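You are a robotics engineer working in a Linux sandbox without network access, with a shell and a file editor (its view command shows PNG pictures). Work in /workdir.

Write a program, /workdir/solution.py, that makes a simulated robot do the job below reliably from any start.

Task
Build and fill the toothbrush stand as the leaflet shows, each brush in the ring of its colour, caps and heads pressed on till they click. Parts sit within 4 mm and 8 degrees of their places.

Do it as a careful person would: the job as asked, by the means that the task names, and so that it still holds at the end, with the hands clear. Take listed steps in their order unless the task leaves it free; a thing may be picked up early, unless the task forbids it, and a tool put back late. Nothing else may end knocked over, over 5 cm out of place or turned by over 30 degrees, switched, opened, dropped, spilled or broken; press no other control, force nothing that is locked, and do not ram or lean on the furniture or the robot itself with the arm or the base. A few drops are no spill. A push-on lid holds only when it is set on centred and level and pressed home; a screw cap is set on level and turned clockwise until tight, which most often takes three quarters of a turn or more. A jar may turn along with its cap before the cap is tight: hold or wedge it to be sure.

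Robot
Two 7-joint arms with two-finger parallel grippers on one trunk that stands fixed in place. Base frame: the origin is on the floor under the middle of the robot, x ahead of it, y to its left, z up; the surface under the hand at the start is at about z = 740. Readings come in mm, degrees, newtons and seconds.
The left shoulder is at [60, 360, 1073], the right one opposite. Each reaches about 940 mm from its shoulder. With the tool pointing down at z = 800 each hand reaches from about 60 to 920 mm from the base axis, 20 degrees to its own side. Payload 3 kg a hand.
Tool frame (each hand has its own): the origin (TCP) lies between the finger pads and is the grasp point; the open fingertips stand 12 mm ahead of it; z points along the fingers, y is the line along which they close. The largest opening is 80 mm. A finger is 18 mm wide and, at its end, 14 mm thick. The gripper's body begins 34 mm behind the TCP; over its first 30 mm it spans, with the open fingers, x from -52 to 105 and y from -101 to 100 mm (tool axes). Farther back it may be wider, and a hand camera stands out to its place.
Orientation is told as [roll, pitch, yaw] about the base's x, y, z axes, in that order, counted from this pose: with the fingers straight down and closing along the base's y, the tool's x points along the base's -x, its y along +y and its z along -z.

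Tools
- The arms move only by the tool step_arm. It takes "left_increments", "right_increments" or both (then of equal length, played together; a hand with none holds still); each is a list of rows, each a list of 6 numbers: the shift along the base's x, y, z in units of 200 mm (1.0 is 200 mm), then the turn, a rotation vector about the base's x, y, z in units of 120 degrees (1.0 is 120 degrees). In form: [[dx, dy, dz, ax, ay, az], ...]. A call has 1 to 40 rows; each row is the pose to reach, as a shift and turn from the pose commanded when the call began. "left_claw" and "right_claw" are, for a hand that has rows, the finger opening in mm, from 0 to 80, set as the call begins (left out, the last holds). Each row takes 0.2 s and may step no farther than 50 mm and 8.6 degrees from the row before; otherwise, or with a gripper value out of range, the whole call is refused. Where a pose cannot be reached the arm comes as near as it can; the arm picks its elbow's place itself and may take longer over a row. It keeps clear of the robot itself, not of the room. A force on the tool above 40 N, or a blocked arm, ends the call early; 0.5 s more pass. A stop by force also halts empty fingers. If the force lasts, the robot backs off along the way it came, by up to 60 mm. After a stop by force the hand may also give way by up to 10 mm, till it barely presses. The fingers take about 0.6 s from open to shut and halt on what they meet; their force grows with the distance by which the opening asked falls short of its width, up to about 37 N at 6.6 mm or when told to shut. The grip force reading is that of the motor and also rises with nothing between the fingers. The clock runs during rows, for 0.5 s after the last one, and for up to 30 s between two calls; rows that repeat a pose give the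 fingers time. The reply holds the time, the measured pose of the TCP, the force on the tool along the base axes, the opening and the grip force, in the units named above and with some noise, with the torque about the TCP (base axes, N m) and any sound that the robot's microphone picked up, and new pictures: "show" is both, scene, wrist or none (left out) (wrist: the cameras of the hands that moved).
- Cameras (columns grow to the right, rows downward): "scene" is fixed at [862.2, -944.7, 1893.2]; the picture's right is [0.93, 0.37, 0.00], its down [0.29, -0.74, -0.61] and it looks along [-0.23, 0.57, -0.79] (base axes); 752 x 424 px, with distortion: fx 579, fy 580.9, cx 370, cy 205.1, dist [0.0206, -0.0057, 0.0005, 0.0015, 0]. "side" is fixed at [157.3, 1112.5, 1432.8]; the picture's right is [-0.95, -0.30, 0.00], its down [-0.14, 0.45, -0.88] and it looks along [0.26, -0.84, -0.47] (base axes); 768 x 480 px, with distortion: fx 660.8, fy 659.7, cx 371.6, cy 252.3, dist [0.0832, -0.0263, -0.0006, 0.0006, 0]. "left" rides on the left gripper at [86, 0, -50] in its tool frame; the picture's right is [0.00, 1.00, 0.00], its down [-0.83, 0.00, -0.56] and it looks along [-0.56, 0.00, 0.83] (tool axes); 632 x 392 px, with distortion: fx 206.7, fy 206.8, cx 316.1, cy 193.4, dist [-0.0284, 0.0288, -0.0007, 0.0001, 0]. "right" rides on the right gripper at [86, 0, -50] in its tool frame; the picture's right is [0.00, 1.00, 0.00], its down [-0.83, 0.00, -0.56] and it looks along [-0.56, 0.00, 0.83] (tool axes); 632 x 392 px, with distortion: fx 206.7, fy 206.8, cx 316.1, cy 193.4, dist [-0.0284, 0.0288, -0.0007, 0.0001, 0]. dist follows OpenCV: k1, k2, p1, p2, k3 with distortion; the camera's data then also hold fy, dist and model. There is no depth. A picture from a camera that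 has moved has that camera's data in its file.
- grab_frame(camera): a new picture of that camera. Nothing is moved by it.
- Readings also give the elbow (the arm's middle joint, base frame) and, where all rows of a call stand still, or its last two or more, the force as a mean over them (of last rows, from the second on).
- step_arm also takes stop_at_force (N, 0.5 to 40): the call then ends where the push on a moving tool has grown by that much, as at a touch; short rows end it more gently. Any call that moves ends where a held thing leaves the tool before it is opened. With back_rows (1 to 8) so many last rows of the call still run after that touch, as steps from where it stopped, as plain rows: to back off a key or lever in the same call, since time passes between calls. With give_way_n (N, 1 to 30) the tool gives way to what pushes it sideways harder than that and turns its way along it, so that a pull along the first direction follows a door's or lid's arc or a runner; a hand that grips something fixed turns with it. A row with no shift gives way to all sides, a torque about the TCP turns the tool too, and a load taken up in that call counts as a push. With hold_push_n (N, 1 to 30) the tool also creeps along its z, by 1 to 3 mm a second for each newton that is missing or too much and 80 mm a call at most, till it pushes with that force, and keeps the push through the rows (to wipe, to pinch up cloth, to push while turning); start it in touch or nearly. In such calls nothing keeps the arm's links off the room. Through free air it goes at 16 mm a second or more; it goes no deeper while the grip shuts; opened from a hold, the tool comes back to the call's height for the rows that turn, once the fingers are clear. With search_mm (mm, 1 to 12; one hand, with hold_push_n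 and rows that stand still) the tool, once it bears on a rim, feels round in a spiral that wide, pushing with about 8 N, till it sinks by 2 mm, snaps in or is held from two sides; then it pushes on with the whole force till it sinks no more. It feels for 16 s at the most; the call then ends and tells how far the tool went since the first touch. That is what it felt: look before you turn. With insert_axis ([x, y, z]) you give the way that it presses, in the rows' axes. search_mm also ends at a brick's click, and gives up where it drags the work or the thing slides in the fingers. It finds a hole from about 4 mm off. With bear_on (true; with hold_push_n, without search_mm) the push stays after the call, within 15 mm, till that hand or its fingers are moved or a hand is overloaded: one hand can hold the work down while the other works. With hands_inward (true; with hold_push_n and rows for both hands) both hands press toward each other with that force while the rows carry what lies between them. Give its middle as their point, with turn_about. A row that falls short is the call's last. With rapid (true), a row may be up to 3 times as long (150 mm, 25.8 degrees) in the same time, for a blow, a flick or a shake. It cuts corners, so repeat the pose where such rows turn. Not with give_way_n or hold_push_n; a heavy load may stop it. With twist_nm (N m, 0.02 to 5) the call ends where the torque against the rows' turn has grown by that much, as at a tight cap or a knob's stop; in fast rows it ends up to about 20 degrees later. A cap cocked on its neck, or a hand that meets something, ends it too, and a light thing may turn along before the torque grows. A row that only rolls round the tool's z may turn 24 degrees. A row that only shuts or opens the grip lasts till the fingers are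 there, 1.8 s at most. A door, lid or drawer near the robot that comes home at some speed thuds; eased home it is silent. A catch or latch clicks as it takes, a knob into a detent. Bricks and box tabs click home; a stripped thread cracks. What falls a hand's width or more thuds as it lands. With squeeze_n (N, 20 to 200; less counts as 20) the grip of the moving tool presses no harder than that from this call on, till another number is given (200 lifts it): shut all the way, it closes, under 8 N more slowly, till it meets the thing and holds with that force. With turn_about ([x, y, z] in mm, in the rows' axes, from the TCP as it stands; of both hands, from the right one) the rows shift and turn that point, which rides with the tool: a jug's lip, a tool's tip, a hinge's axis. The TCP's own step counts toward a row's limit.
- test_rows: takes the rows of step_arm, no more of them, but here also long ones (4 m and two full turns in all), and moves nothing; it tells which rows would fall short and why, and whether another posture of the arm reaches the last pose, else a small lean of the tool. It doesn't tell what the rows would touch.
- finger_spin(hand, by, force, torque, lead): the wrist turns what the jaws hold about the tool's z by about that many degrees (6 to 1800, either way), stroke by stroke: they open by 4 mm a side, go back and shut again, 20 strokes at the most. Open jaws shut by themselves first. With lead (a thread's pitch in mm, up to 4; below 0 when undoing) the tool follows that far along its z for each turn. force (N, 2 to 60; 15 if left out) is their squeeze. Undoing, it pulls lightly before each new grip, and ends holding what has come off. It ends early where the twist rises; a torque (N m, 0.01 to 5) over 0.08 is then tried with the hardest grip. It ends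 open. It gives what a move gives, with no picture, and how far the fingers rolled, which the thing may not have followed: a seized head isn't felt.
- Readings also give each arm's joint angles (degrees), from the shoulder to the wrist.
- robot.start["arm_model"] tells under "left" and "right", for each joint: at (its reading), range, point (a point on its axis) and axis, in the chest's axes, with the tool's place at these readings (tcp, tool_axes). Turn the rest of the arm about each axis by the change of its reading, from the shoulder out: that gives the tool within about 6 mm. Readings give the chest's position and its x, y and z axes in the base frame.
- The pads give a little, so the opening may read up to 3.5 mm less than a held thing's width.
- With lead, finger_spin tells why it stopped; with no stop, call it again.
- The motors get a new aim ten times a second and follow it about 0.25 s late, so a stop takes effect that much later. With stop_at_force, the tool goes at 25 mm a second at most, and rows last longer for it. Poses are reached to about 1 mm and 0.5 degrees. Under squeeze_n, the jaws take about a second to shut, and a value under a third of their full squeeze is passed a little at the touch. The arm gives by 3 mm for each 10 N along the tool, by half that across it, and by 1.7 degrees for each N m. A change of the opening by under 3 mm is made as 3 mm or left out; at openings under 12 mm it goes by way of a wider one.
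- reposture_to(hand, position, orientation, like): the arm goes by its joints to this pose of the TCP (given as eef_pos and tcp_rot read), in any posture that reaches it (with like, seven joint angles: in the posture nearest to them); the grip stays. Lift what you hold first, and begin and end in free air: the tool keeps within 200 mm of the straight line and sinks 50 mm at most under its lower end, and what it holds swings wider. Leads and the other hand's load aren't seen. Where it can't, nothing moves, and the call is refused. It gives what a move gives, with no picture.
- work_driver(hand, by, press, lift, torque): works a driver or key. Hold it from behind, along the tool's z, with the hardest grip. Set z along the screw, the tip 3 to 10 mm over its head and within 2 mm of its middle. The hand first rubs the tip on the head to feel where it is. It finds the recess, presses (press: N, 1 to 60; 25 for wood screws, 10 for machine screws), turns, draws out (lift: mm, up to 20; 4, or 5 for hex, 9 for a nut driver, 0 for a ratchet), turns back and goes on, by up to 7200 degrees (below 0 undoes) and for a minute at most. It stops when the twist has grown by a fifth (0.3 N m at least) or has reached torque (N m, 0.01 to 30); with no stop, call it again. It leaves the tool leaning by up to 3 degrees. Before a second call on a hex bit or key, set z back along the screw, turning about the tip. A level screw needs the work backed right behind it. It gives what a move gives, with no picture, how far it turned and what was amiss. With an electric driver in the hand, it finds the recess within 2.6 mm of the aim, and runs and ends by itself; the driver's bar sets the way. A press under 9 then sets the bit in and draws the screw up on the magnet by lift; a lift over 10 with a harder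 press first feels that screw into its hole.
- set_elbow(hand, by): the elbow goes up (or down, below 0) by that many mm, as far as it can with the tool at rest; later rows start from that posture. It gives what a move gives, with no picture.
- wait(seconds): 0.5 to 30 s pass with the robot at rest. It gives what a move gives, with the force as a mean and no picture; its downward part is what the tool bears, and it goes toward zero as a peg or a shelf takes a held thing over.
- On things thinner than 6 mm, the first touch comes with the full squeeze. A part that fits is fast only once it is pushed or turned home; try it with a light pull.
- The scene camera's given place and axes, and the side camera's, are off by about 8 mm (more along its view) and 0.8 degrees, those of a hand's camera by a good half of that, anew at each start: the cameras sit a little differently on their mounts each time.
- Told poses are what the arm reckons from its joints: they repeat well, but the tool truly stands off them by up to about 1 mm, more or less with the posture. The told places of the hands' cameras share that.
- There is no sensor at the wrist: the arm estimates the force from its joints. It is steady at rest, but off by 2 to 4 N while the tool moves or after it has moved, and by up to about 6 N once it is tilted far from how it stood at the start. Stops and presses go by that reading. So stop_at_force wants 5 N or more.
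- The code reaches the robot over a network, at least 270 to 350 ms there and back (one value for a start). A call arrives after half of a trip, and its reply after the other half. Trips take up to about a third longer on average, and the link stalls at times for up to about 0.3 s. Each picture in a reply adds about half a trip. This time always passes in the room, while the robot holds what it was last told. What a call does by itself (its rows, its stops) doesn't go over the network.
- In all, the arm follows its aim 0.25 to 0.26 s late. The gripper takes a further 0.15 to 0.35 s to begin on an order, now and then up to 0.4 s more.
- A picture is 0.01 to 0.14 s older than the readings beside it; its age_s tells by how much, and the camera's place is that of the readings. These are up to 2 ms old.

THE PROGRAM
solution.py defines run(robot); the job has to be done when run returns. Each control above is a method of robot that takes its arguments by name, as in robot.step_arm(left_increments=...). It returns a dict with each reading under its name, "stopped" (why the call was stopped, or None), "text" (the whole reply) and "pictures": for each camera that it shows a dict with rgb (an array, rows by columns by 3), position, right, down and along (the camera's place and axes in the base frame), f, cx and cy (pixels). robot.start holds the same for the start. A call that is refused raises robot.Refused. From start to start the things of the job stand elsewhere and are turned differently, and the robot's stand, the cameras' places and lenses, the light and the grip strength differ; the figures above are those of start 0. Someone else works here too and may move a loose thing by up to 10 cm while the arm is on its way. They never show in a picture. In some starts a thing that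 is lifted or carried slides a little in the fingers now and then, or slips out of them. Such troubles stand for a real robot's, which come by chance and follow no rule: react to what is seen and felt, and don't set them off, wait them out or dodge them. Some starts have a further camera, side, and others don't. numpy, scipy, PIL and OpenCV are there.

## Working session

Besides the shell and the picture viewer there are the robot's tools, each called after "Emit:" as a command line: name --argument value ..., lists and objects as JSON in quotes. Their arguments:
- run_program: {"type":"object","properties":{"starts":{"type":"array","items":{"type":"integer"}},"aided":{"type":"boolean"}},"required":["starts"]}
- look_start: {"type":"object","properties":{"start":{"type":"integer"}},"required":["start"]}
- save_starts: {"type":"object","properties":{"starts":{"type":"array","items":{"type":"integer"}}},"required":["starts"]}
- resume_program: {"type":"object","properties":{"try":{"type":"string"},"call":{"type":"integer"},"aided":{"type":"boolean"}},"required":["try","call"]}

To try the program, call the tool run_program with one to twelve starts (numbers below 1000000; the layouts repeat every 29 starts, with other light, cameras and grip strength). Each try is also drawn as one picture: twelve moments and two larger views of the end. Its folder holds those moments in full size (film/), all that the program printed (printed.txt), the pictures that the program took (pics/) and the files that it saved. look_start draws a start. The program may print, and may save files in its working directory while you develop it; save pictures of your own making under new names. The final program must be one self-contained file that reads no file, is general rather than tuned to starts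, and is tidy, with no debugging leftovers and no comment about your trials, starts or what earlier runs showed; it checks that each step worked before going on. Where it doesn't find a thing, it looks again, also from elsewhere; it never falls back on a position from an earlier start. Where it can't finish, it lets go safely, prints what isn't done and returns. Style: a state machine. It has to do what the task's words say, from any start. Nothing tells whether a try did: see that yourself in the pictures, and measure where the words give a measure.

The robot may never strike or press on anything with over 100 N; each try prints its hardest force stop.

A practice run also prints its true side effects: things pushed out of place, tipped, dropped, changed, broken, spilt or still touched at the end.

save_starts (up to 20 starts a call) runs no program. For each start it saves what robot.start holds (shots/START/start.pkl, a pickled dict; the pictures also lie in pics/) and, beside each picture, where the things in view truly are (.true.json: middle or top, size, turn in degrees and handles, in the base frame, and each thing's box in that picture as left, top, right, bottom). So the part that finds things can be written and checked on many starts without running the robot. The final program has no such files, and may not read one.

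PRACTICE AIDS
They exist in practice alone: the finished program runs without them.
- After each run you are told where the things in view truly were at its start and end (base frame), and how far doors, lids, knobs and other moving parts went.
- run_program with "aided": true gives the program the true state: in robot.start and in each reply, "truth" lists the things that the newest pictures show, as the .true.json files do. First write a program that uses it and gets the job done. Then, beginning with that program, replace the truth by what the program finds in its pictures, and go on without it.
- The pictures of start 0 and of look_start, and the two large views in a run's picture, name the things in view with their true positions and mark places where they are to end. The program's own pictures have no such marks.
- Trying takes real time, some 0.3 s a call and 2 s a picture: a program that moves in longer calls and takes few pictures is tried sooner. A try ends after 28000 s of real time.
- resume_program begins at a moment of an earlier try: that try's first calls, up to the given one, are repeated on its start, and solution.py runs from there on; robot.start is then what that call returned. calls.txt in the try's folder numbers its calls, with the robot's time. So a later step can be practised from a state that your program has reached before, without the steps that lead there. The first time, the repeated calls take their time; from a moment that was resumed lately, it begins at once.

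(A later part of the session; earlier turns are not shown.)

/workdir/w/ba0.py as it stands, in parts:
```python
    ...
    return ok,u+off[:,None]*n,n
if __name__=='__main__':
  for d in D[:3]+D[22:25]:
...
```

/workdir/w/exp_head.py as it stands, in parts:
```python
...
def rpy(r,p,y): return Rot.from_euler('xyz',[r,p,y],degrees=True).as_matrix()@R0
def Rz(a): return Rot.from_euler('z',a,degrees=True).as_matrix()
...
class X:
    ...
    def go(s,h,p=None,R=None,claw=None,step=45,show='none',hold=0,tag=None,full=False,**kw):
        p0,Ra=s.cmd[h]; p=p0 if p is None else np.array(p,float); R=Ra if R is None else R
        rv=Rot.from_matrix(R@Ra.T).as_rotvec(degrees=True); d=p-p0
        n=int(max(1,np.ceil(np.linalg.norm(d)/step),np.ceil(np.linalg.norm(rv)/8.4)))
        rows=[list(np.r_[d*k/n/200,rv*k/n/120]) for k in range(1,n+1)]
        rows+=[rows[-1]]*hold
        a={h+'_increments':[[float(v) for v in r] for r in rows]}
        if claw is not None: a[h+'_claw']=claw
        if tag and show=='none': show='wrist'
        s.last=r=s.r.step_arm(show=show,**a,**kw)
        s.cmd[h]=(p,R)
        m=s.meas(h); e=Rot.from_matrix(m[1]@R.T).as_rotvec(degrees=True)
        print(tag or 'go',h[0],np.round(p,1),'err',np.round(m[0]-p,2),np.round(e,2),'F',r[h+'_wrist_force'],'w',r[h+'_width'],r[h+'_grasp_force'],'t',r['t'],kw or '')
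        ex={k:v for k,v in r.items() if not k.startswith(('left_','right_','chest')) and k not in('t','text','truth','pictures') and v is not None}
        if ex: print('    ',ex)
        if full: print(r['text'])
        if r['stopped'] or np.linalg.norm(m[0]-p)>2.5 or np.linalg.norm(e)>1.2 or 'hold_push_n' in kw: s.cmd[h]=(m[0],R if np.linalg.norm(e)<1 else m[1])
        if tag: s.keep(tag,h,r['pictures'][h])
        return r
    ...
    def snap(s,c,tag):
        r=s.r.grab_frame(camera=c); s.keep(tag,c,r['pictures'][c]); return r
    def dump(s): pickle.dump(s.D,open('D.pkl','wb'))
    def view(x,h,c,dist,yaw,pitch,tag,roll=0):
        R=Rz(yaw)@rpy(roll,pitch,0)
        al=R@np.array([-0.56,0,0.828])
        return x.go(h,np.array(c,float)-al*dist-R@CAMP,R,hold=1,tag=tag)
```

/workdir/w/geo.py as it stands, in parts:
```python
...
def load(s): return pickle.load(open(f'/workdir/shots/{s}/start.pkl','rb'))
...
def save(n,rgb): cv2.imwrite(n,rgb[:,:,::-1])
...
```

```bash
cd /workdir; grep -v "joints allow a turn about the tool's z of\": \[[^]]*\]}$" runs/006_start8/printed.txt | sed "s/\"[a-z]* joints allow a turn about the tool's z of\": \[[^]]*\],//" | grep -v "^go\|^left_\|^right_\|^chest" | cut -c1-260 | head -150
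```

```text
closed l [627.1 -29.2 900. ] err [-0.2  0.4 -0.3] [-0.02  0.1   0.03] F [0.3, -0.7, -1.0] w 0.0 31.7 t 5.3 
     {'stopped': "stopped in row 9 (left hand): the force on the tool changed by as much as was asked; the commanded pose now lies on the row's line, as far along as the tool got",  'stopped in row 9 (left hand)': "the force on the tool changed by as much as w
t: 9.7
left joints allow a turn about the tool's z of: [280.0, -100.0]
stopped in row 9 (left hand): the force on the tool changed by as much as was asked; the commanded pose now lies on the row's line, as far along as the tool got
[627.5, -28.8, 770.4] [-0.4, 0.4, 0.1]
     {'stopped': "stopped in row 7 (left hand): the force on the tool changed by as much as was asked; the commanded pose now lies on the row's line, as far along as the tool got",  'stopped in row 7 (left hand)': "the force on the tool changed by as much as w
[574.0, 57.2, 779.5] [-0.3, -1.7, -0.3]
     {'stopped': "stopped in row 14 (left hand): the force on the tool changed by as much as was asked; the commanded pose now lies on the row's line, as far along as the tool got",  'stopped in row 14 (left hand)': "the force on the tool changed by as much as
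[519.6, -48.5, 752.5] [0.2, 0.9, -0.9]
w40 l [627.1 -29.2 900. ] err [-0.8 -1.1 -0.1] [-0.02  0.1  -0.07] F [0.2, -1.9, 0.3] w 40.0 0.1 t 30.5 
preb l [639. 178. 794.] err [-0.4 -1.5  0.2] [-0.   0.1  0.1] F [-0.4, 0.8, -0.4] w 35.0 0.1 t 34.3 
gripb l [639. 178. 794.] err [-0.3 -1.3 -0.6] [-0.   0.1  0.1] F [0.2, 0.8, -0.6] w 10.0 40.7 t 36.7 
liftb l [639. 178. 880.] err [-1.1 -1.  -0.6] [-0.   0.1  0.1] F [0.8, 1.1, -0.8] w 10.0 40.6 t 38.3 
hoverb l [ 689.6 -141.4  815. ] err [-0.89 -1.64 -0.5 ] [-0.04  0.2   0.13] F [-0.3, -0.3, -0.7] w 10.0 41.2 t 42.7 
insb l [ 689.6 -141.4  785. ] err [-1.39 -0.14 11.  ] [-0.12  0.08  0.13] F [-0.1, 0.0, 1.5] w 10.0 41.1 t 45.4 {'stop_at_force': 6}
     {'stopped': "stopped in row 9 (left hand): the force on the tool changed by as much as was asked; the commanded pose now lies on the row's line, as far along as the tool got",  'stopped in row 9 (left hand)': "the force on the tool changed by as much as w
afterb l [ 689.6 -141.4  900. ] err [ 0.51 -0.94  0.1 ] [-0.12  0.08  0.13] F [0.8, 0.3, -0.2] w 35.0 0.1 t 49.1 
   TRUE [('side board', [639.0, 238.0, 784.0], -90.0, 0, [745.0, 823.0]), ('side board', [689.0, -141.0, 787.0], -79.0, 0, [748.0, 826.0])]
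preb l [639. 238. 794.] err [ 0.9 -0.8  0.1] [-0.1  0.1 -0.1] F [-0.3, -0.9, -0.7] w 35.0 0.0 t 54.4 
gripb l [639. 238. 794.] err [ 0.9 -0.8  0.3] [-0.1  0.  -0.1] F [-0.4, -0.8, -0.3] w 10.0 41.1 t 56.8 
liftb l [639. 238. 880.] err [ 0.5 -1.2  0.1] [-0.1  0.  -0.2] F [-0.3, -0.9, 0.1] w 10.0 41.7 t 58.3 
hoverb l [643.5  96.4 815. ] err [ 0.4  -1.12 -0.5 ] [-0.23  0.16 -0.27] F [0.4, -0.1, -0.1] w 10.0 40.9 t 61.6 
srchb l [643.5  96.4 815. ] err [  1.     2.58 -18.  ] [-0.37 -0.17  0.03] F [0.4, 1.6, -0.5] w 10.0 41.1 t 70.6 {'hold_push_n': 10, 'search_mm': 4}
     {'stopped': 'stopped in row 2 (left hand): it sank and bears again, or is held from two sides; the commanded pose is now the measured one',  'the left tool went since the first touch': [0.3, 3.7, -10.0], 'stopped in row 2 (left hand)': 'it sank and bears 
t: 70.6
left joints allow a turn about the tool's z of: [280.0, -110.0]
the left tool went since the first touch: [0.3, 3.7, -10.0]
stopped in row 2 (left hand): it sank and bears again, or is held from two sides; the commanded pose is now the measured one
afterb l [643.2  98.2 900. ] err [-0.25 -0.08 -0.6 ] [-0.37 -0.17  0.03] F [1.0, 0.3, -0.5] w 35.0 0.0 t 74.2 
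   TRUE [('side board', [643.0, 99.0, 787.0], -79.0, 0, [748.0, 826.0]), ('side board', [689.0, -141.0, 787.0], -79.0, 0, [748.0, 826.0])]
pres l [738. 311. 768.] err [ 0.4 -0.1 -0.4] [-0.02  0.6   0.1 ] F [-0.7, 0.2, 0.1] w 70.0 0.0 t 79.8 
grips l [738. 311. 768.] err [ 0.4  0.  -0.2] [-0.02  0.6   0.1 ] F [-0.7, 0.2, 0.1] w 43.2 40.7 t 82.2 
lifts l [738. 311. 900.] err [ 0.5 -0.4  0.1] [-0.02  0.6   0.1 ] F [0.4, 0.2, -0.2] w 43.2 41.1 t 84.0 
hovers l [666.4 -21.6 845. ] err [ 0.53 -0.41  0.3 ] [-0.37  0.34 -0.27] F [-0.7, -0.1, -0.8] w 43.2 40.6 t 88.0 
inss l [666.4 -21.6 800. ] err [ 0.33 -0.41 17.  ] [-0.21  0.57 -0.27] F [-0.9, 0.6, 0.0] w 43.2 41.3 t 91.5 {'stop_at_force': 6}
     {'stopped': "stopped in row 12 (left hand): the force on the tool changed by as much as was asked; the commanded pose now lies on the row's line, as far along as the tool got",  'stopped in row 12 (left hand)': "the force on the tool changed by as much as
srchs l [666.7 -22.  817. ] err [-1.5  0.6 -0.5] [-0.14  0.18 -0.37] F [2.3, 0.7, 6.7] w 43.2 40.8 t 109.1 {'hold_push_n': 10, 'search_mm': 4}
     { 'the left tool went since the first touch': [-1.6, 1.0, -0.4]}
t: 109.1
left joints allow a turn about the tool's z of: [190.0, -190.0]
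the left tool went since the first touch: [-1.6, 1.0, -0.4]
afters l [666.4 -21.6 900. ] err [-0.47  0.49 -4.4 ] [ 0.16  0.23 -0.77] F [-1.4, -0.3, -0.3] w 70.2 0.1 t 112.9 
   TRUE [('brush shelf', [665.0, -22.0, 811.0], -79.0, 0, [806.0, 816.0])]
   TRUE [('side board', [643.0, 99.0, 787.0], -78.0, 0, [748.0, 826.0]), ('side board', [689.0, -141.0, 787.0], -79.0, 0, [748.0, 826.0])]
prec l [500. 238. 755.] err [-0.4 -0.4 -0.6] [ 0.2  0.1 -0.8] F [0.1, 0.5, -0.5] w 40.2 0.1 t 118.2 
gripc l [500. 238. 755.] err [-0.4 -0.3 -0.6] [ 0.2  0.1 -0.8] F [0.0, 0.4, -0.7] w 19.0 41.3 t 120.6 
liftc l [500. 238. 900.] err [-0.3 -0.1 -0.4] [ 0.3  0.1 -0.9] F [0.3, -0.7, -0.8] w 19.0 41.2 t 122.6 
hoverc l [ 689.6 -141.4  848. ] err [-0.19 -1.24 -0.2 ] [-0.12  0.08 -1.17] F [-0.8, -0.7, -0.5] w 19.0 40.7 t 127.8 
srchc l [ 689.6 -141.4  848. ] err [  0.41  -1.04 -17.3 ] [ 0.13 -0.18 -1.07] F [0.5, 1.4, 1.9] w 19.0 41.0 t 132.2 {'hold_push_n': 25, 'search_mm': 4}
     {'stopped': 'stopped in row 2 (left hand): it sank and bears again, or is held from two sides; the commanded pose is now the measured one', 'left hand out of reach, approached as far as the arm can': 'row 2 (row 2: the arm is stretched; short by 0.0 mm an
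t: 132.2
left hand out of reach, approached as far as the arm can: row 2 (row 2: the arm is stretched; short by 0.0 mm and 0.0 degrees)
left joints allow a turn about the tool's z of: [260.0, -70.0]
the left tool went since the first touch: [-0.2, 0.4, -1.0]
heard: snap
stopped in row 2 (left hand): it sank and bears again, or is held from two sides; the commanded pose is now the measured one
afterc l [ 689.6 -141.4  900. ] err [ 0.51 -0.04 -0.6 ] [0. 0. 0.] F [-0.4, -0.4, 0.2] w 40.0 0.1 t 135.7 
   TRUE [('pin cap', [689.0, -141.0, 823.0], 122.0, 0, [816.0, 830.0]), ('pin cap', [449.0, 247.0, 747.0], 84.0, 0, [740.0, 754.0])]
prec l [449. 247. 755.] err [-0.2 -0.2 -0.6] [-0.1 -0.   0.1] F [-0.7, 0.8, -0.1] w 40.0 0.0 t 141.7 
gripc l [449. 247. 755.] err [-0.1 -0.1 -0.6] [-0.1 -0.1  0.1] F [-0.7, 0.7, -0.3] w 18.5 40.8 t 144.1 
liftc l [449. 247. 900.] err [ 0.1 -0.9 -1.1] [-0.1 -0.1  0.1] F [-0.8, 0.0, 0.3] w 18.5 41.2 t 146.1 
hoverc l [643.2  98.2 848. ] err [ 0.35 -0.08 -0.5 ] [-0.2  -0.04 -0.27] F [-0.6, -0.3, -0.5] w 18.5 40.6 t 151.2 
srchc l [643.2  98.2 848. ] err [ -0.95  -3.58 -16.  ] [-0.02 -0.41 -0.07] F [2.3, 2.7, 7.2] w 18.5 41.0 t 169.6 {'hold_push_n': 25, 'search_mm': 4}
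     { 'the left tool went since the first touch': [-2.0, -2.9, 0.2]}
t: 169.6
left joints allow a turn about the tool's z of: [280.0, -110.0]
the left tool went since the first touch: [-2.0, -2.9, 0.2]
afterc l [643.2  98.2 900. ] err [-2.95 -0.68 -4.2 ] [-0.02  0.1  -0.07] F [-0.3, 0.1, -1.3] w 39.5 0.0 t 173.9 
   TRUE [('pin cap', [689.0, -141.0, 823.0], 123.0, 0, [816.0, 830.0]), ('pin cap', [643.0, 98.0, 824.0], -171.0, 0, [817.0, 832.0])]
preh r [ 685.2 -361.8  844. ] err [-0.49 -0.19  1.5 ] [ 0.2 -0.   0.2] F [1.7, -1.1, 0.7] w 40.0 0.1 t 183.2 
griph r [ 685.2 -361.8  844. ] err [-0.59 -0.29  1.3 ] [ 0.2 -0.   0.2] F [1.9, -1.1, 1.2] w 25.0 40.8 t 185.6 
lifth r [ 685.2 -361.8 1000. ] err [-0.49 -0.29 -0.6 ] [-0.1  0.   0.1] F [0.0, -2.3, 1.5] w 25.0 41.4 t 188.3 
hoverh r [651.5  55.  925. ] err [ 0.17  0.31 -0.6 ] [0.1  0.02 0.23] F [0.2, -0.8, 1.2] w 25.0 40.8 t 192.8 
insh r [651.5  55.  835. ] err [ 0.67  0.31 12.1 ] [0.1  0.02 0.23] F [-1.7, 0.0, 2.3] w 25.0 41.2 t 197.4 {'stop_at_force': 6}
     {'stopped': "stopped in row 18 (right hand): the force on the tool changed by as much as was asked; the commanded pose now lies on the row's line, as far along as the tool got",  'stopped in row 18 (right hand)': "the force on the tool changed by as much 
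srchh r [652.2  55.3 847.1] err [-0.2  0.6 -0.5] [-0.35 -0.28  0.93] F [-0.3, -4.0, 9.9] w 25.0 41.0 t 215.0 {'hold_push_n': 10, 'search_mm': 4}
     { 'the right tool went since the first touch': [0.0, 0.4, -0.5]}
afterh r [ 651.5   55.  1000. ] err [-0.83  0.21 -4.1 ] [ 0.45  0.29 -1.  ] F [1.8, 0.2, 1.1] w 40.0 0.1 t 219.0 
   TRUE [('pink brush handle', [652.0, 56.0, 812.0], -77.0, 0, [748.0, 876.0]), ('green brush handle', [686.0, -262.0, 810.0], -91.0, 0, [746.0, 874.0]), ('blue brush handle', [685.0, -412.0, 810.0], -91.0, 0, [746.0, 874.0]), ('orange brush handle', [686.0, -
preh r [ 686.4 -261.8  844. ] err [ 0.19  0.42 -0.7 ] [ 0.1  0.1 -0. ] F [-0.7, -1.0, 0.4] w 40.0 0.0 t 223.9 
griph r [ 686.4 -261.8  844. ] err [-0.11  0.12 -0.6 ] [ 0.   0.1 -0. ] F [0.4, -0.4, 0.5] w 25.0 41.4 t 226.3 
lifth r [ 686.4 -261.8 1000. ] err [-0.21  0.32 -0.4 ] [ 0.1  0.1 -0. ] F [0.6, -0.7, -0.1] w 25.0 41.0 t 228.3 
hoverh r [661.4   3.9 925. ] err [ 0.08 -0.14 -0.7 ] [-0.22  0.06 -0.07] F [-1.2, -1.0, 0.2] w 25.0 41.0 t 231.9 
insh r [661.4   3.9 835. ] err [ 0.68  0.16 10.4 ] [-0.2  -0.04 -0.07] F [-0.7, -0.6, 1.7] w 25.0 41.0 t 236.6 {'stop_at_force': 6}
     {'stopped': "stopped in row 18 (right hand): the force on the tool changed by as much as was asked; the commanded pose now lies on the row's line, as far along as the tool got",  'stopped in row 18 (right hand)': "the force on the tool changed by as much 
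srchh r [662.1   4.1 845.4] err [-0.8  0.5 -1.1] [-0.33 -0.37  1.03] F [0.3, -2.0, 8.7] w 25.0 40.9 t 254.2 {'hold_push_n': 10, 'search_mm': 4}
     { 'the right tool went since the first touch': [-0.8, 0.2, -1.0]}
afterh r [ 661.4    3.9 1000. ] err [-1.42 -0.44 -5.3 ] [ 0.33  0.37 -1.  ] F [0.7, -1.6, 0.1] w 40.0 0.1 t 258.4 
   TRUE [('pink brush handle', [652.0, 56.0, 812.0], -77.0, 0, [748.0, 876.0]), ('green brush handle', [661.0, 5.0, 812.0], -77.0, 0, [748.0, 876.0]), ('blue brush handle', [685.0, -412.0, 810.0], -90.0, 0, [746.0, 874.0]), ('orange brush handle', [685.0, -312
preh r [ 684.6 -411.8  844. ] err [0.62 0.71 1.  ] [-0.  -0.1  0.3] F [-0.3, -2.0, 1.5] w 40.0 0.1 t 263.7 
griph r [ 684.6 -411.8  844. ] err [0.52 0.71 1.2 ] [-0.  -0.1 -0.2] F [-0.5, -0.9, 1.4] w 25.0 41.1 t 266.1 
lifth r [ 684.6 -411.8 1000. ] err [0.62 0.61 0.9 ] [-0.  -0.1 -0.2] F [0.0, -0.7, 1.8] w 25.0 40.5 t 268.1 
hoverh r [671.3 -47.1 925. ] err [0.68 0.91 0.9 ] [ 0.02 -0.1   0.03] F [-0.5, 0.7, 0.2] w 25.0 41.0 t 272.4 
insh r [671.3 -47.1 835. ] err [ 1.08  0.61 12.1 ] [ 0.02 -0.1   0.03] F [-0.7, -1.8, 1.3] w 25.0 41.0 t 276.9 {'stop_at_force': 6}
     {'stopped': "stopped in row 18 (right hand): the force on the tool changed by as much as was asked; the commanded pose now lies on the row's line, as far along as the tool got",  'stopped in row 18 (right hand)': "the force on the tool changed by as much 
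srchh r [672.4 -46.5 847.1] err [-0.8 -0.5 -0.2] [-0.31 -0.47  0.73] F [2.3, -3.1, 8.1] w 25.0 40.9 t 294.7 {'hold_push_n': 10, 'search_mm': 4}
     { 'the right tool went since the first touch': [-0.6, -0.7, -0.3]}
afterh r [ 671.3  -47.1 1000. ] err [-1.32  1.01 -4.7 ] [-0.1  -0.02  0.23] F [-0.6, -1.5, 1.0] w 40.0 0.0 t 298.9 
   TRUE [('pink brush handle', [652.0, 56.0, 812.0], -77.0, 0, [748.0, 876.0]), ('green brush handle', [661.0, 5.0, 812.0], -77.0, 0, [748.0, 876.0]), ('blue brush handle', [671.0, -47.0, 812.0], -77.0, 0, [748.0, 876.0]), ('orange brush handle', [685.0, -312.
preh r [ 685.8 -311.8  844. ] err [-0.5   0.21 -0.1 ] [0.  0.  0.6] F [0.0, -0.4, 3.3] w 40.0 0.1 t 303.6 
griph r [ 685.8 -311.8  844. ] err [-0.5   0.21  0.2 ] [0.  0.  0.2] F [1.0, 0.6, 2.4] w 25.0 41.2 t 306.0 
lifth r [ 685.8 -311.8 1000. ] err [-0.8   0.71  0.  ] [0.  0.  0.2] F [0.1, -0.3, 0.5] w 25.0 41.0 t 308.1 
hoverh r [681.2 -98.2 925. ] err [-0.51  0.26  0.3 ] [-0.1  -0.02  0.43] F [0.2, 0.4, 1.6] w 25.0 41.3 t 311.8 
insh r [681.2 -98.2 835. ] err [ 0.09  0.36 11.  ] [0.   0.   0.43] F [-0.6, -1.7, 2.4] w 25.0 41.3 t 316.4 {'stop_at_force': 6}
     {'stopped': "stopped in row 18 (right hand): the force on the tool changed by as much as was asked; the commanded pose now lies on the row's line, as far along as the tool got",  'stopped in row 18 (right hand)': "the force on the tool changed by as much 
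srchh r [681.3 -97.8 846. ] err [-1.6 -0.6  0.4] [-0.13 -0.33  1.53] F [0.8, -1.3, 8.3] w 25.0 40.8 t 334.0 {'hold_push_n': 10, 'search_mm': 4}
     { 'the right tool went since the first touch': [-1.6, -0.6, 0.1]}
afterh r [ 681.2  -98.2 1000. ] err [-1.41  0.66 -4.2 ] [ 0.06  0.22 -0.9 ] F [0.0, -1.2, -0.3] w 40.0 0.1 t 338.2 
   TRUE [('pink brush handle', [652.0, 56.0, 812.0], -77.0, 0, [748.0, 876.0]), ('green brush handle', [661.0, 4.0, 812.0], -77.0, 0, [748.0, 876.0]), ('blue brush handle', [671.0, -47.0, 812.0], -77.0, 0, [748.0, 876.0]), ('orange brush handle', [681.0, -99.0
pree r [ 634.8 -311.2  780. ] err [-0.01 -0.61 -0.4 ] [ 0.11  0.3  -1.  ] F [-1.2, -1.9, 1.5] w 35.0 0.0 t 342.8 
gripe r [ 634.8 -311.2  780. ] err [-0.01 -0.51 -0.3 ] [ 0.11  0.3  -1.  ] F [-1.3, -1.9, 1.5] w 10.2 41.3 t 345.1 
lifte r [ 634.8 -311.2  980. ] err [-0.61 -0.01 -0.3 ] [ 0.11  0.3  -1.  ] F [-0.4, -1.6, 1.3] w 10.2 41.2 t 347.4 
hovere r [651.5  55.  918. ] err [-0.03 -0.29 -0.6 ] [ 0.16  0.23 -0.97] F [-0.1, -0.3, 1.3] w 10.2 40.6 t 351.8 
srche r [651.5  55.  918. ] err [  1.17   0.51 -24.4 ] [ 0.47 -0.32 -0.97] F [-0.7, -1.6, 2.4] w 10.2 41.4 t 356.2 {'hold_push_n': 25, 'search_mm': 4}
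     {'stopped': 'stopped in row 2 (right hand): it sank and bears again, or is held from two sides; the commanded pose is now the measured one',  'the right tool went since the first touch': [0.5, 0.2, -10.5], 'heard': 'snap', 'stopped in row 2 (right hand)':
aftere r [ 651.5   55.  1000. ] err [ 0.47 -0.29 -0.8 ] [0. 0. 0.] F [1.1, -2.4, -0.1] w 35.2 0.0 t 359.6 
   TRUE [('pink brush head', [650.0, 56.0, 892.0], -79.0, 0, [860.0, 924.0]), ('green brush head', [634.0, -411.0, 778.0], -90.0, 0, [746.0, 809.0])]
pree r [ 633.6 -411.2  780. ] err [ 0.01 -0.12 -0.1 ] [0.  0.1 0.1] F [-0.9, -1.8, 0.7] w 35.2 0.1 t 365.3 
gripe r [ 633.6 -411.2  780. ] err [-0.09 -0.02 -0.2 ] [0.  0.1 0.1] F [-0.9, -1.5, 0.8] w 10.2 40.8 t 367.7 
lifte r [ 633.6 -411.2  980. ] err [ 0.11 -0.02  0.1 ] [0.  0.  0.1] F [0.7, -1.2, 3.0] w 10.0 41.0 t 369.9 
hovere r [661.4   3.9 918. ] err [ 0.28  0.06 -0.2 ] [-0.08 -0.12 -0.27] F [-0.1, -1.5, 0.2] w 10.0 41.3 t 374.3 
srche r [661.4   3.9 918. ] err [ 1.78  0.36 -8.3 ] [ 0.35 -0.24 -0.97] F [-2.2, -1.6, 8.9] w 10.0 41.1 t 392.3 {'hold_push_n': 25, 'search_mm': 4}
     { 'the right tool went since the first touch': [1.0, -0.4, -0.1]}
     { 'heard': 'thud, thud'}
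aftere r [ 661.4    3.9 1000. ] err [-1.02 -0.64 -4.2 ] [-0.27  0.36  1.  ] F [0.3, -1.8, 1.2] w 35.0 0.0 t 396.5 
   TRUE [('pink brush head', [650.0, 56.0, 892.0], -79.0, 0, [860.0, 924.0]), ('green brush head', [768.0, 41.0, 747.0], -90.0, 92, [738.0, 756.0])]
pree r [ 635.4 -261.2  780. ] err [ 0.28 -0.21 -1.3 ] [-0.  -0.1 -0.2] F [0.3, -0.5, 0.1] w 35.0 0.0 t 401.1 
gripe r [ 635.4 -261.2  780. ] err [ 0.18 -0.21 -1.2 ] [-0.  -0.2 -0.2] F [0.4, -0.4, 0.2] w 10.5 41.0 t 403.5 
lifte r [ 635.4 -261.2  980. ] err [ 0.08 -0.91  0.1 ] [-0.  -0.2 -0.2] F [-0.4, -0.5, 0.5] w 10.5 41.1 t 405.7 
hovere r [671.3 -47.1 918. ] err [-0.02  0.01 -0.8 ] [-0.2  -0.04  0.03] F [0.5, -0.5, 2.1] w 10.5 40.5 t 409.2 
srche r [671.3 -47.1 918. ] err [  1.88   0.61 -24.8 ] [ 0.02 -0.61  0.03] F [-0.5, -0.9, 3.4] w 10.5 40.8 t 413.4 {'hold_push_n': 25, 'search_mm': 4}
     {'stopped': 'stopped in row 2 (right hand): it sank and bears again, or is held from two sides; the commanded pose is now the measured one',  'the right tool went since the first touch': [1.8, 0.4, -9.7], 'heard': 'snap', 'stopped in row 2 (right hand)': 
aftere r [ 671.3  -47.1 1000. ] err [ 0.88  0.21 -0.8 ] [ 0.02 -0.61  0.03] F [-1.2, 0.2, 1.1] w 35.5 0.1 t 417.2 
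   TRUE [('pink brush head', [650.0, 56.0, 892.0], -79.0, 0, [860.0, 924.0]), ('green brush head', [768.0, 41.0, 747.0], -90.0, 92, [738.0, 756.0])]
pree r [ 634.2 -361.2  780. ] err [ 0.9   0.09 -0.5 ] [-0.1 -0.3 -0. ] F [0.1, -1.1, 1.0] w 35.5 0.0 t 422.2 
gripe r [ 634.2 -361.2  780. ] err [ 0.8  -0.01 -0.4 ] [-0.1 -0.4 -0. ] F [0.2, -1.2, 1.1] w 10.2 40.9 t 424.7 
lifte r [ 634.2 -361.2  980. ] err [ 1.    0.29 -0.1 ] [-0.11 -0.6  -0.  ] F [-1.3, -0.7, 2.0] w 10.2 41.1 t 426.9 
hovere r [681.2 -98.2 918. ] err [1.09 0.06 0.3 ] [-0.08 -0.63  0.13] F [-0.2, -1.3, 2.4] w 10.2 40.7 t 432.0 
srche r [681.2 -98.2 918. ] err [ 2.69 -0.04 -8.6 ] [ 0.03 -0.71 -0.97] F [-0.9, -1.1, 7.9] w 10.0 40.5 t 450.0 {'hold_push_n': 25, 'search_mm': 4}
     { 'the right tool went since the first touch': [1.0, -0.3, 0.0]}
     { 'heard': 'thud'}
aftere r [ 681.2  -98.2 1000. ] err [-1.11  0.16 -4.5 ] [-0.12  0.08  1.  ] F [-2.3, -1.9, 0.5] w 35.2 0.0 t 454.0 
   TRUE [('pink brush head', [650.0, 56.0, 892.0], -79.0, 0, [860.0, 924.0]), ('green brush head', [768.0, 41.0, 747.0], -90.0, 92, [738.0, 756.0])]
pret r [ 719. -559.  802.] err [ 0.4 -0.2  0. ] [0.3 0.1 0.3] F [-1.3, -1.6, 1.1] w 45.2 0.1 t 459.8 
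gript r [ 719. -559.  802.] err [ 0.4 -0.2  0.3] [ 0.3  0.1 -0.1] F [-0.2, -1.8, 1.7] w 22.8 41.2 t 462.2 
liftt r [ 719. -559. 1030.] err [-0.4 -0.8  0.2] [ 0.3  0.1 -0.1] F [-0.8, -2.0, 0.0] w 22.8 40.6 t 464.6 
hovert r [597.1 -63.5 827. ] err [ 0.41 -0.46  0.3 ] [ 0.1   0.02 -0.07] F [-0.3, -0.5, 2.9] w 22.8 40.4 t 470.0 
srcht r [597.1 -63.5 827. ] err [  2.61   3.54 -16.7 ] [-1.    0.42 -0.17] F [-5.7, -7.9, 9.8] w 22.8 40.7 t 488.6 {'hold_push_n': 10, 'search_mm': 4}
     { 'the right tool went since the first touch': [2.4, 3.6, 0.2]}
```

View /workdir/runs/006_start8/film.png

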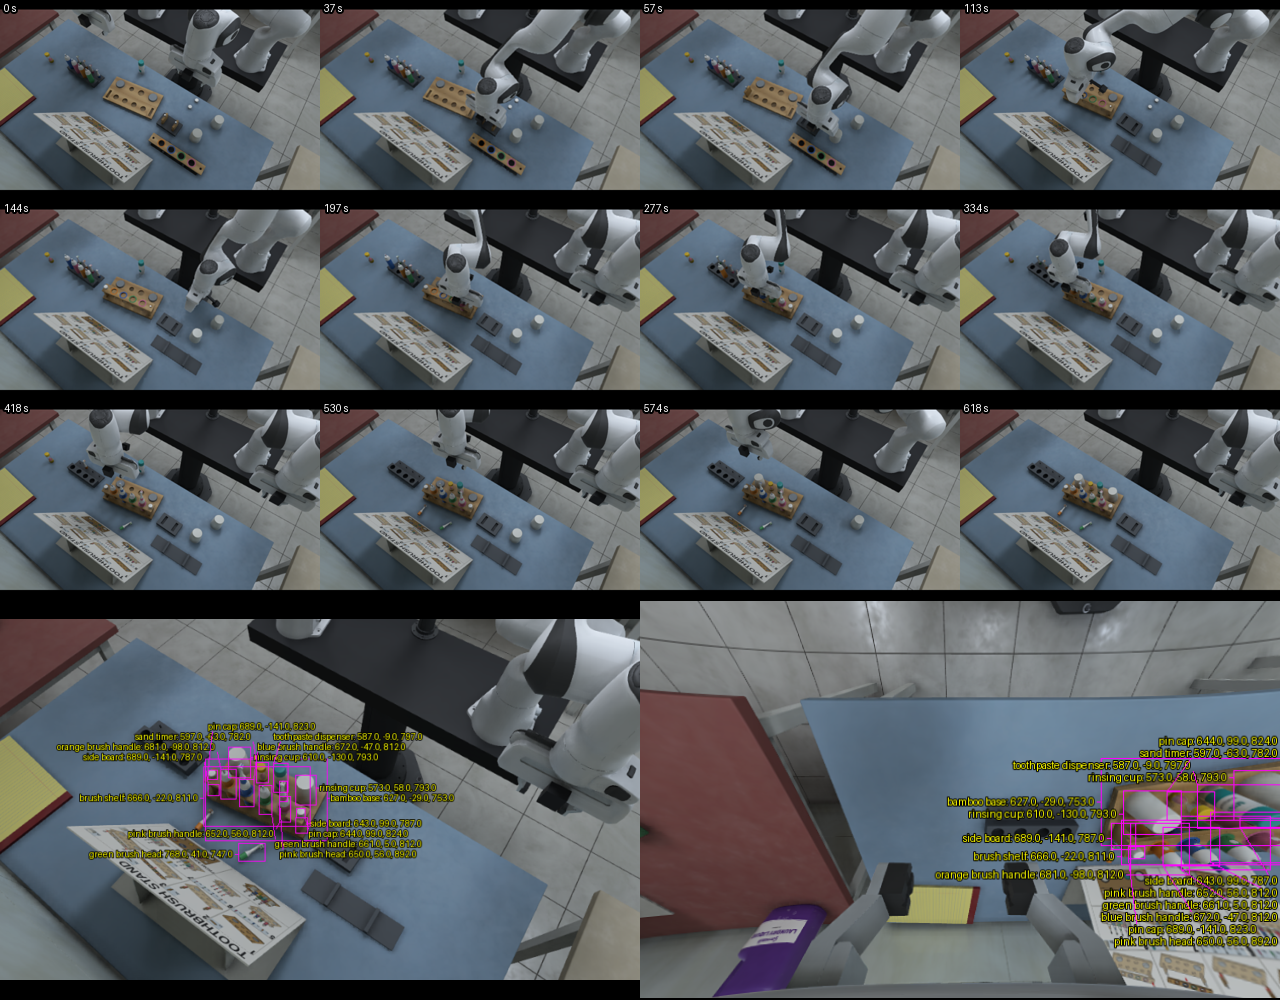

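```bash
cd /workdir; grep -v "joints allow a turn about the tool's z of\": \[[^]]*\]}$" runs/006_start8/printed.txt | sed "s/\"[a-z]* joints allow a turn about the tool's z of\": \[[^]]*\],//" | grep -v "^go\|^left_\|^right_\|^chest" | cut -c1-200 | sed -n 151,175p; cd w; cat > mk.py <<'E'
from geo import *
import sys
def mont(D,tags,out,crop=(60,392,166,466),f=1.6,cols=4):
    ims=[]
    for t in tags:
        n=0
        if ':' in t: t,n=t.split(':'); n=int(n)
        d=[d for d in D if d['tag']==t][n]
        im=cv2.resize(d['pic']['rgb'][crop[0]:crop[1],crop[2]:crop[3]],None,fx=f,fy=f,interpolation=cv2.INTER_CUBIC)
        im=np.clip(im*1.25,0,255).astype(np.uint8); cv2.putText(im,t+str(n),(4,16),0,.55,(255,255,0),1); ims.append(im)
    while len(ims)%cols: ims.append(ims[0]*0)
    save(out,np.vstack([np.hstack(ims[i:i+cols]) for i in range(0,len(ims),cols)]))
if __name__=='__main__':
    D=pickle.load(open(sys.argv[1],'rb')); mont(D,sys.argv[3:],sys.argv[2])
E
python3 mk.py ../runs/006_start8/D.pkl a.png hoverb hovers hoverc hoverh:1 hovere:1 hovert hovert:1 hoveru
```

```text
aftert r [ 597.1  -63.5 1000. ] err [ 1.31  1.34 -3.6 ] [ 0.8  -0.46  0.1 ] F [-0.5, -1.5, 0.7] w 44.8 0.0 t 493.1 
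   TRUE [('toothpaste dispenser', [472.0, -92.0, 789.0], -21.0, 0, [740.0, 838.0]), ('sand timer', [597.0, -63.0, 782.0], -79.0, 0, [748.0, 816.0])]
pret r [472. -92. 828.] err [-0.4  0.8  0.4] [ 0.5 -0.7  0.1] F [-0.3, -0.1, 3.1] w 44.8 0.1 t 498.6 
gript r [472. -92. 828.] err [-0.2  0.6  0.5] [ 0.5 -0.7  0.1] F [0.4, -1.5, 3.0] w 29.8 41.1 t 501.0 
liftt r [ 472.  -92. 1030.] err [0.1 0.3 0.4] [ 0.5 -0.7  0.1] F [-0.6, -1.7, 1.7] w 29.8 41.1 t 503.2 
hovert r [586.4  -8.6 853. ] err [-0.83  0.16  0.4 ] [ 0.64 -0.69  0.03] F [0.3, -1.8, 0.8] w 29.8 41.1 t 506.9 
srcht r [586.4  -8.6 853. ] err [ -0.53  -0.44 -16.9 ] [ 0.41 -1.04  0.03] F [1.7, -2.8, 9.9] w 29.8 40.8 t 525.6 {'hold_push_n': 10, 'search_mm': 4}
     { 'the right tool went since the first touch': [-0.8, -1.1, -0.3]}
aftert r [ 586.4   -8.6 1000. ] err [-2.13  0.76 -4.2 ] [0.2  0.55 0.  ] F [0.1, -0.9, -0.7] w 44.8 0.0 t 529.6 
   TRUE [('toothpaste dispenser', [587.0, -9.0, 797.0], -10.0, 0, [748.0, 846.0]), ('sand timer', [597.0, -63.0, 782.0], -79.0, 0, [748.0, 816.0])]
preu l [620. 341. 802.] err [ 0.   0.3 -0.3] [ 0.1 -0.1  0.3] F [1.0, 0.0, -0.1] w 65.5 0.0 t 539.8 
gripu l [620. 341. 802.] err [ 0.   0.4 -0.3] [ 0.1 -0.1  0.3] F [1.0, -0.3, -0.1] w 46.2 16.6 t 542.8 {'squeeze_n': 20}
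liftu l [ 620.  341. 1030.] err [-0.7  0.5  0.2] [ 0.1 -0.1  0.3] F [-0.7, -0.5, -0.7] w 46.2 17.0 t 545.3 
hoveru l [ 610.  -130.3  835. ] err [-0.13 -0.3  -0.3 ] [ 0.12 -0.08  0.23] F [-0.7, 0.6, -1.4] w 46.2 16.9 t 550.7 
srchu l [ 610.  -130.3  835. ] err [ -1.63  -0.1  -18.8 ] [-0.35 -0.88 -1.47] F [7.6, -0.5, 5.8] w 46.2 17.7 t 569.1 {'hold_push_n': 10, 'search_mm': 4}
     { 'the left tool went since the first touch': [-1.5, -0.2, -3.7]}
afteru l [ 610.  -130.3 1000. ] err [-3.93 -0.6  -5.2 ] [0.38 0.77 0.  ] F [1.2, 0.6, -1.3] w 60.2 0.1 t 573.5 
   TRUE [('rinsing cup', [610.0, -130.0, 793.0], 175.0, 0, [758.0, 828.0]), ('rinsing cup', [504.0, 389.0, 775.0], 153.0, 0, [740.0, 810.0])]
preu l [504. 389. 802.] err [-0.7 -0.4 -0.3] [ 0.6  0.9 -0.2] F [-0.3, -0.3, -0.9] w 66.2 0.0 t 581.0 
gripu l [504. 389. 802.] err [-0.6 -0.4 -0.2] [ 0.6  0.9 -0.2] F [-0.2, -0.3, -0.7] w 46.0 17.5 t 584.0 {'squeeze_n': 20}
liftu l [ 504.  389. 1030.] err [-0.7 -0.2  0. ] [ 0.6  0.9 -0.1] F [0.2, -0.4, -1.2] w 46.0 17.7 t 586.4 
hoveru l [573.5  58.2 835. ] err [-0.69 -0.1  -0.5 ] [ 0.28  0.66 -0.07] F [-0.3, 0.7, -2.0] w 46.0 17.4 t 591.0 
srchu l [573.5  58.2 835. ] err [  0.31  -0.4  -19.2 ] [0.12 0.43 0.83] F [2.2, 2.5, 7.0] w 46.2 18.0 t 609.4 {'hold_push_n': 10, 'search_mm': 4}
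     { 'the left tool went since the first touch': [0.6, -0.2, -3.8]}
afteru l [ 573.5   58.2 1000. ] err [-2.89 -1.2  -3.7 ] [0.12 0.94 0.83] F [-0.8, -0.8, 0.1] w 60.2 0.0 t 613.9 
```

View /workdir/w/a.png

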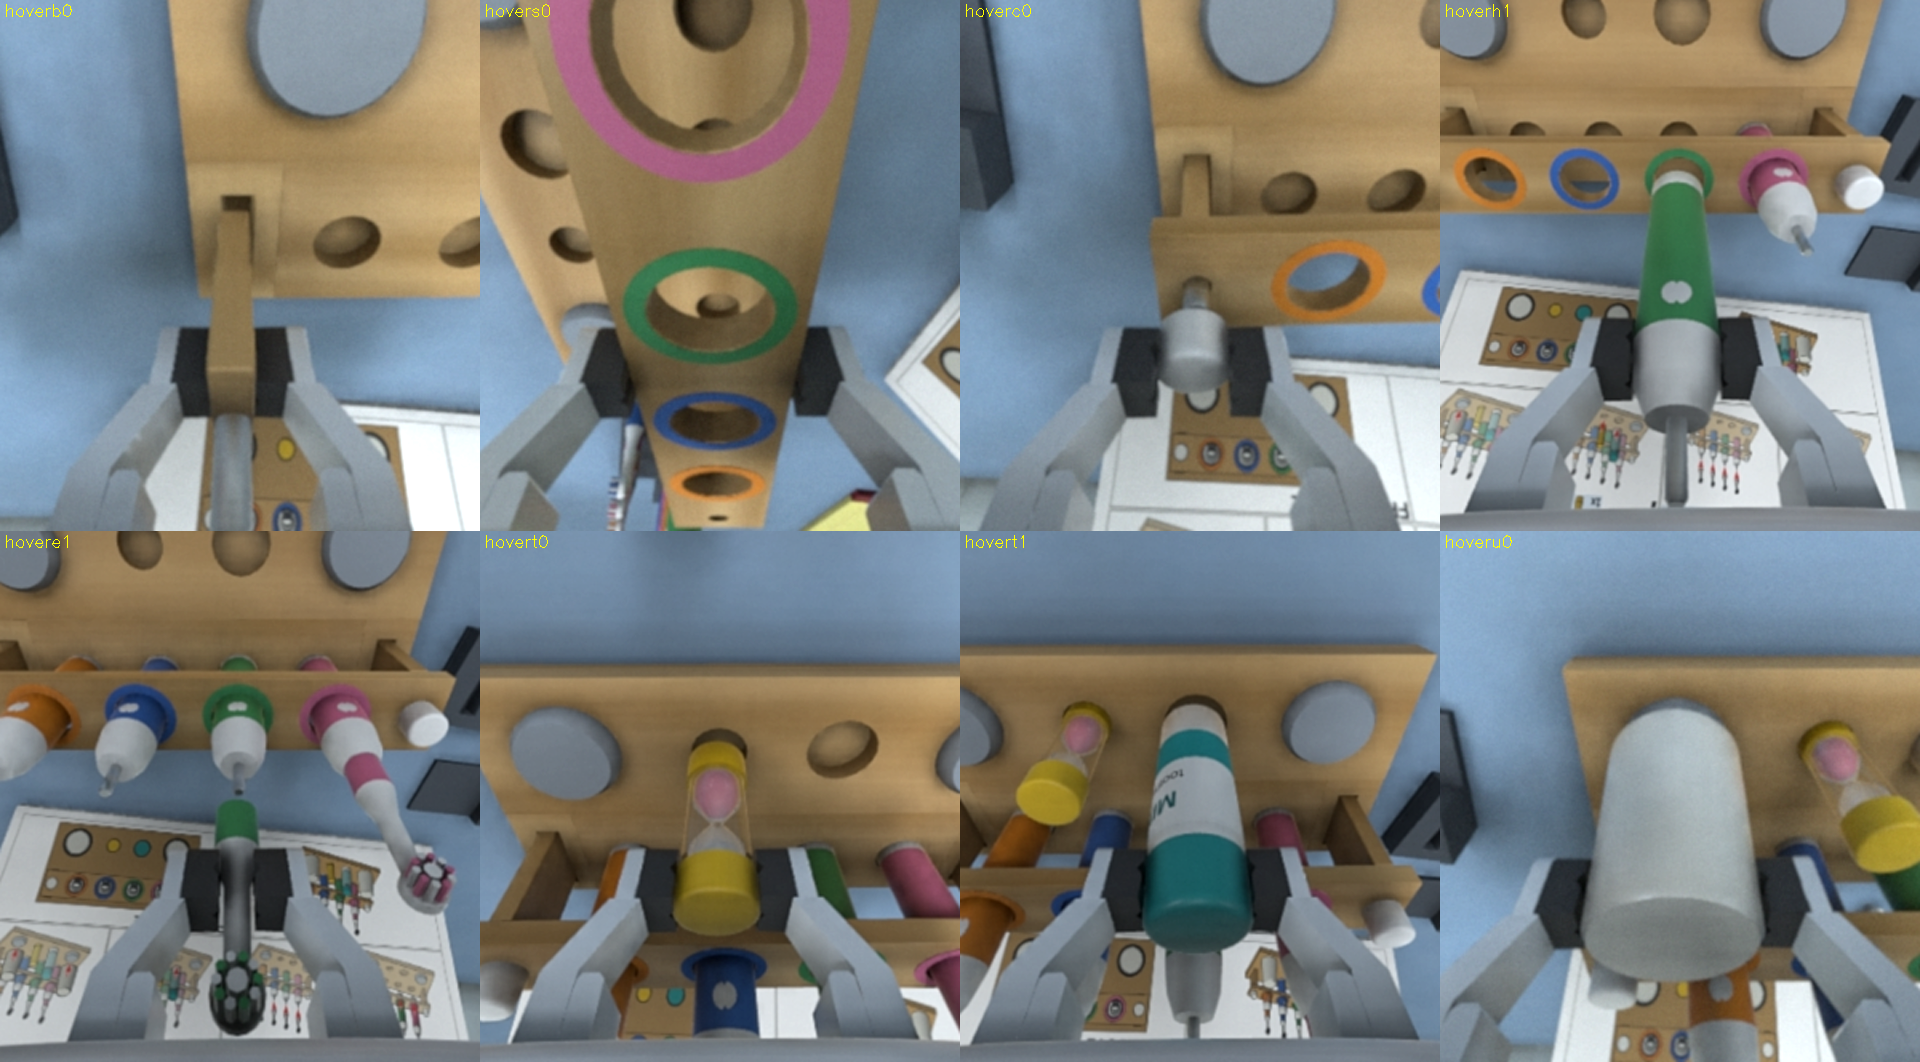

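```bash
cd /workdir; sed -i "s/and k not in('t','text','truth','pictures') and v is not None/and k not in('t','text','truth','pictures') and v is not None and 'joints allow' not in k and not k.startswith('stopped in')/" w/exp_head.py; cat w/exp_head.py > solution.py; cat >> solution.py <<'E'
def run(robot):
    x=X(robot)
    try: job(x,robot)
    finally: x.dump()
def job(x,robot):
    B=np.array([627.1,-29.2,0]); by=-79.03
    W=lambda u,v,z: B+Rz(by)@[u,v,z]
    def tr(name):
        r=robot.grab_frame(camera='scene'); print('   TRUE',[(t['name'],t['centre'],t['yaw'],t['tilt'],t['foot_top_z']) for t in r['truth'] if name in t['name']])
    x.go('left',[400,500,1050],rpy(0,0,0))
    h='right'
    for yaw,pitch,dist in [(0,0,260),(0,20,200),(-45,10,230),(45,10,230),(100,0,250),(170,0,260)]:
        x.view(h,W(0,0,758),dist,yaw,pitch,'base')
    x.go(h,[480,-420,950],rpy(0,0,0))
    for w in (80,60,40,20,0): x.go(h,claw=w,hold=5,tag='fing')
    # servo test
    p=np.array([480,-420,950.])
    for d in ([0,0,0],[.5,0,0],[1,0,0],[1,.5,0],[1,1,0],[0,1,0],[0,0,0],[0,0,-1],[0,0,-10],[0,0,-20]):
        x.go(h,p+d)
    for i in range(3):
        r=robot.wait(seconds=1); print(r[h+'_eef_pos'],r[h+'_tcp_rot'])
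    K=lambda u,v,z: np.array([660,-336.5,0])+Rz(-90.7)@[u,v,z]
    for (ru,rv,z,dz,dst,yw) in[(25,25.5,844,6,(600,-680),0),(75,-25.5,780,6,(580,-610),0),(25,-25.5,780,6,(590,-640),90)]:
        x.go(h,K(ru,rv,1000),rpy(0,0,-0.7),claw=35)
        x.go(h,K(ru,rv,z),hold=1); x.go(h,claw=0,hold=4)
        x.go(h,K(ru,rv,1000),tag='held'); x.go(h,[*dst,1000],rpy(0,0,yw-20)); x.go(h,[*dst,z-dz+8]); x.go(h,[*dst,z-dz-3],step=3,stop_at_force=5)
        x.go(h,claw=80,hold=4); x.go(h,[*dst,1000])
    tr('brush')
    x.go(h,[450,-570,950],rpy(0,-20,-20))
    x.view(h,[585,-625,785],150,-20,-45,'low')
    x.view(h,[600,-680,815],170,-20,-50,'low')
    x.view(h,[600,-680,775],170,-20,-45,'low')
    x.go(h,[450,-570,1000],rpy(0,0,0))
    # hand shape
    x.go(h,[620,-200,1000],rpy(0,0,0),claw=80)
    x.view('left',[600,-200,1050],330,-90,-56,'hand')
    x.go(h,[620,-200,1000],rpy(0,0,90),hold=1); x.snap('left','hand')
    x.go(h,[620,-200,1000],rpy(0,0,-90),hold=1); x.snap('left','hand')
    x.go(h,[620,-200,1000],rpy(0,0,0)); x.go(h,[400,-500,1050])
    h='left'
    x.go(h,[550,150,1050],rpy(0,0,0))
    for yaw,pitch,dist in [(0,0,260),(0,20,200),(45,10,230),(-45,10,230),(-100,0,250),(-170,0,260)]:
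        x.view(h,W(0,0,758),dist,yaw,pitch,'base')
    x.go(h,[500,240,950],rpy(0,0,0))
    for w in (80,60,40,20,0): x.go(h,claw=w,hold=5,tag='fing')
    # is the base loose?
    x.go(h,W(-96,-36,900),rpy(0,0,by+90),claw=70)
    x.go(h,W(-96,-36,771.5),hold=1); x.go(h,claw=0,hold=4)
    x.go(h,W(-96,-36+20,771.5),step=4,stop_at_force=15); tr('base')
    x.go(h,W(-96,-36+70,771.5),step=4,stop_at_force=15); tr('base')
    x.go(h,claw=70,hold=4); p=x.cmd[h][0]; x.go(h,p+[0,0,200]); tr('base')
E
```

```text
(no output)
```

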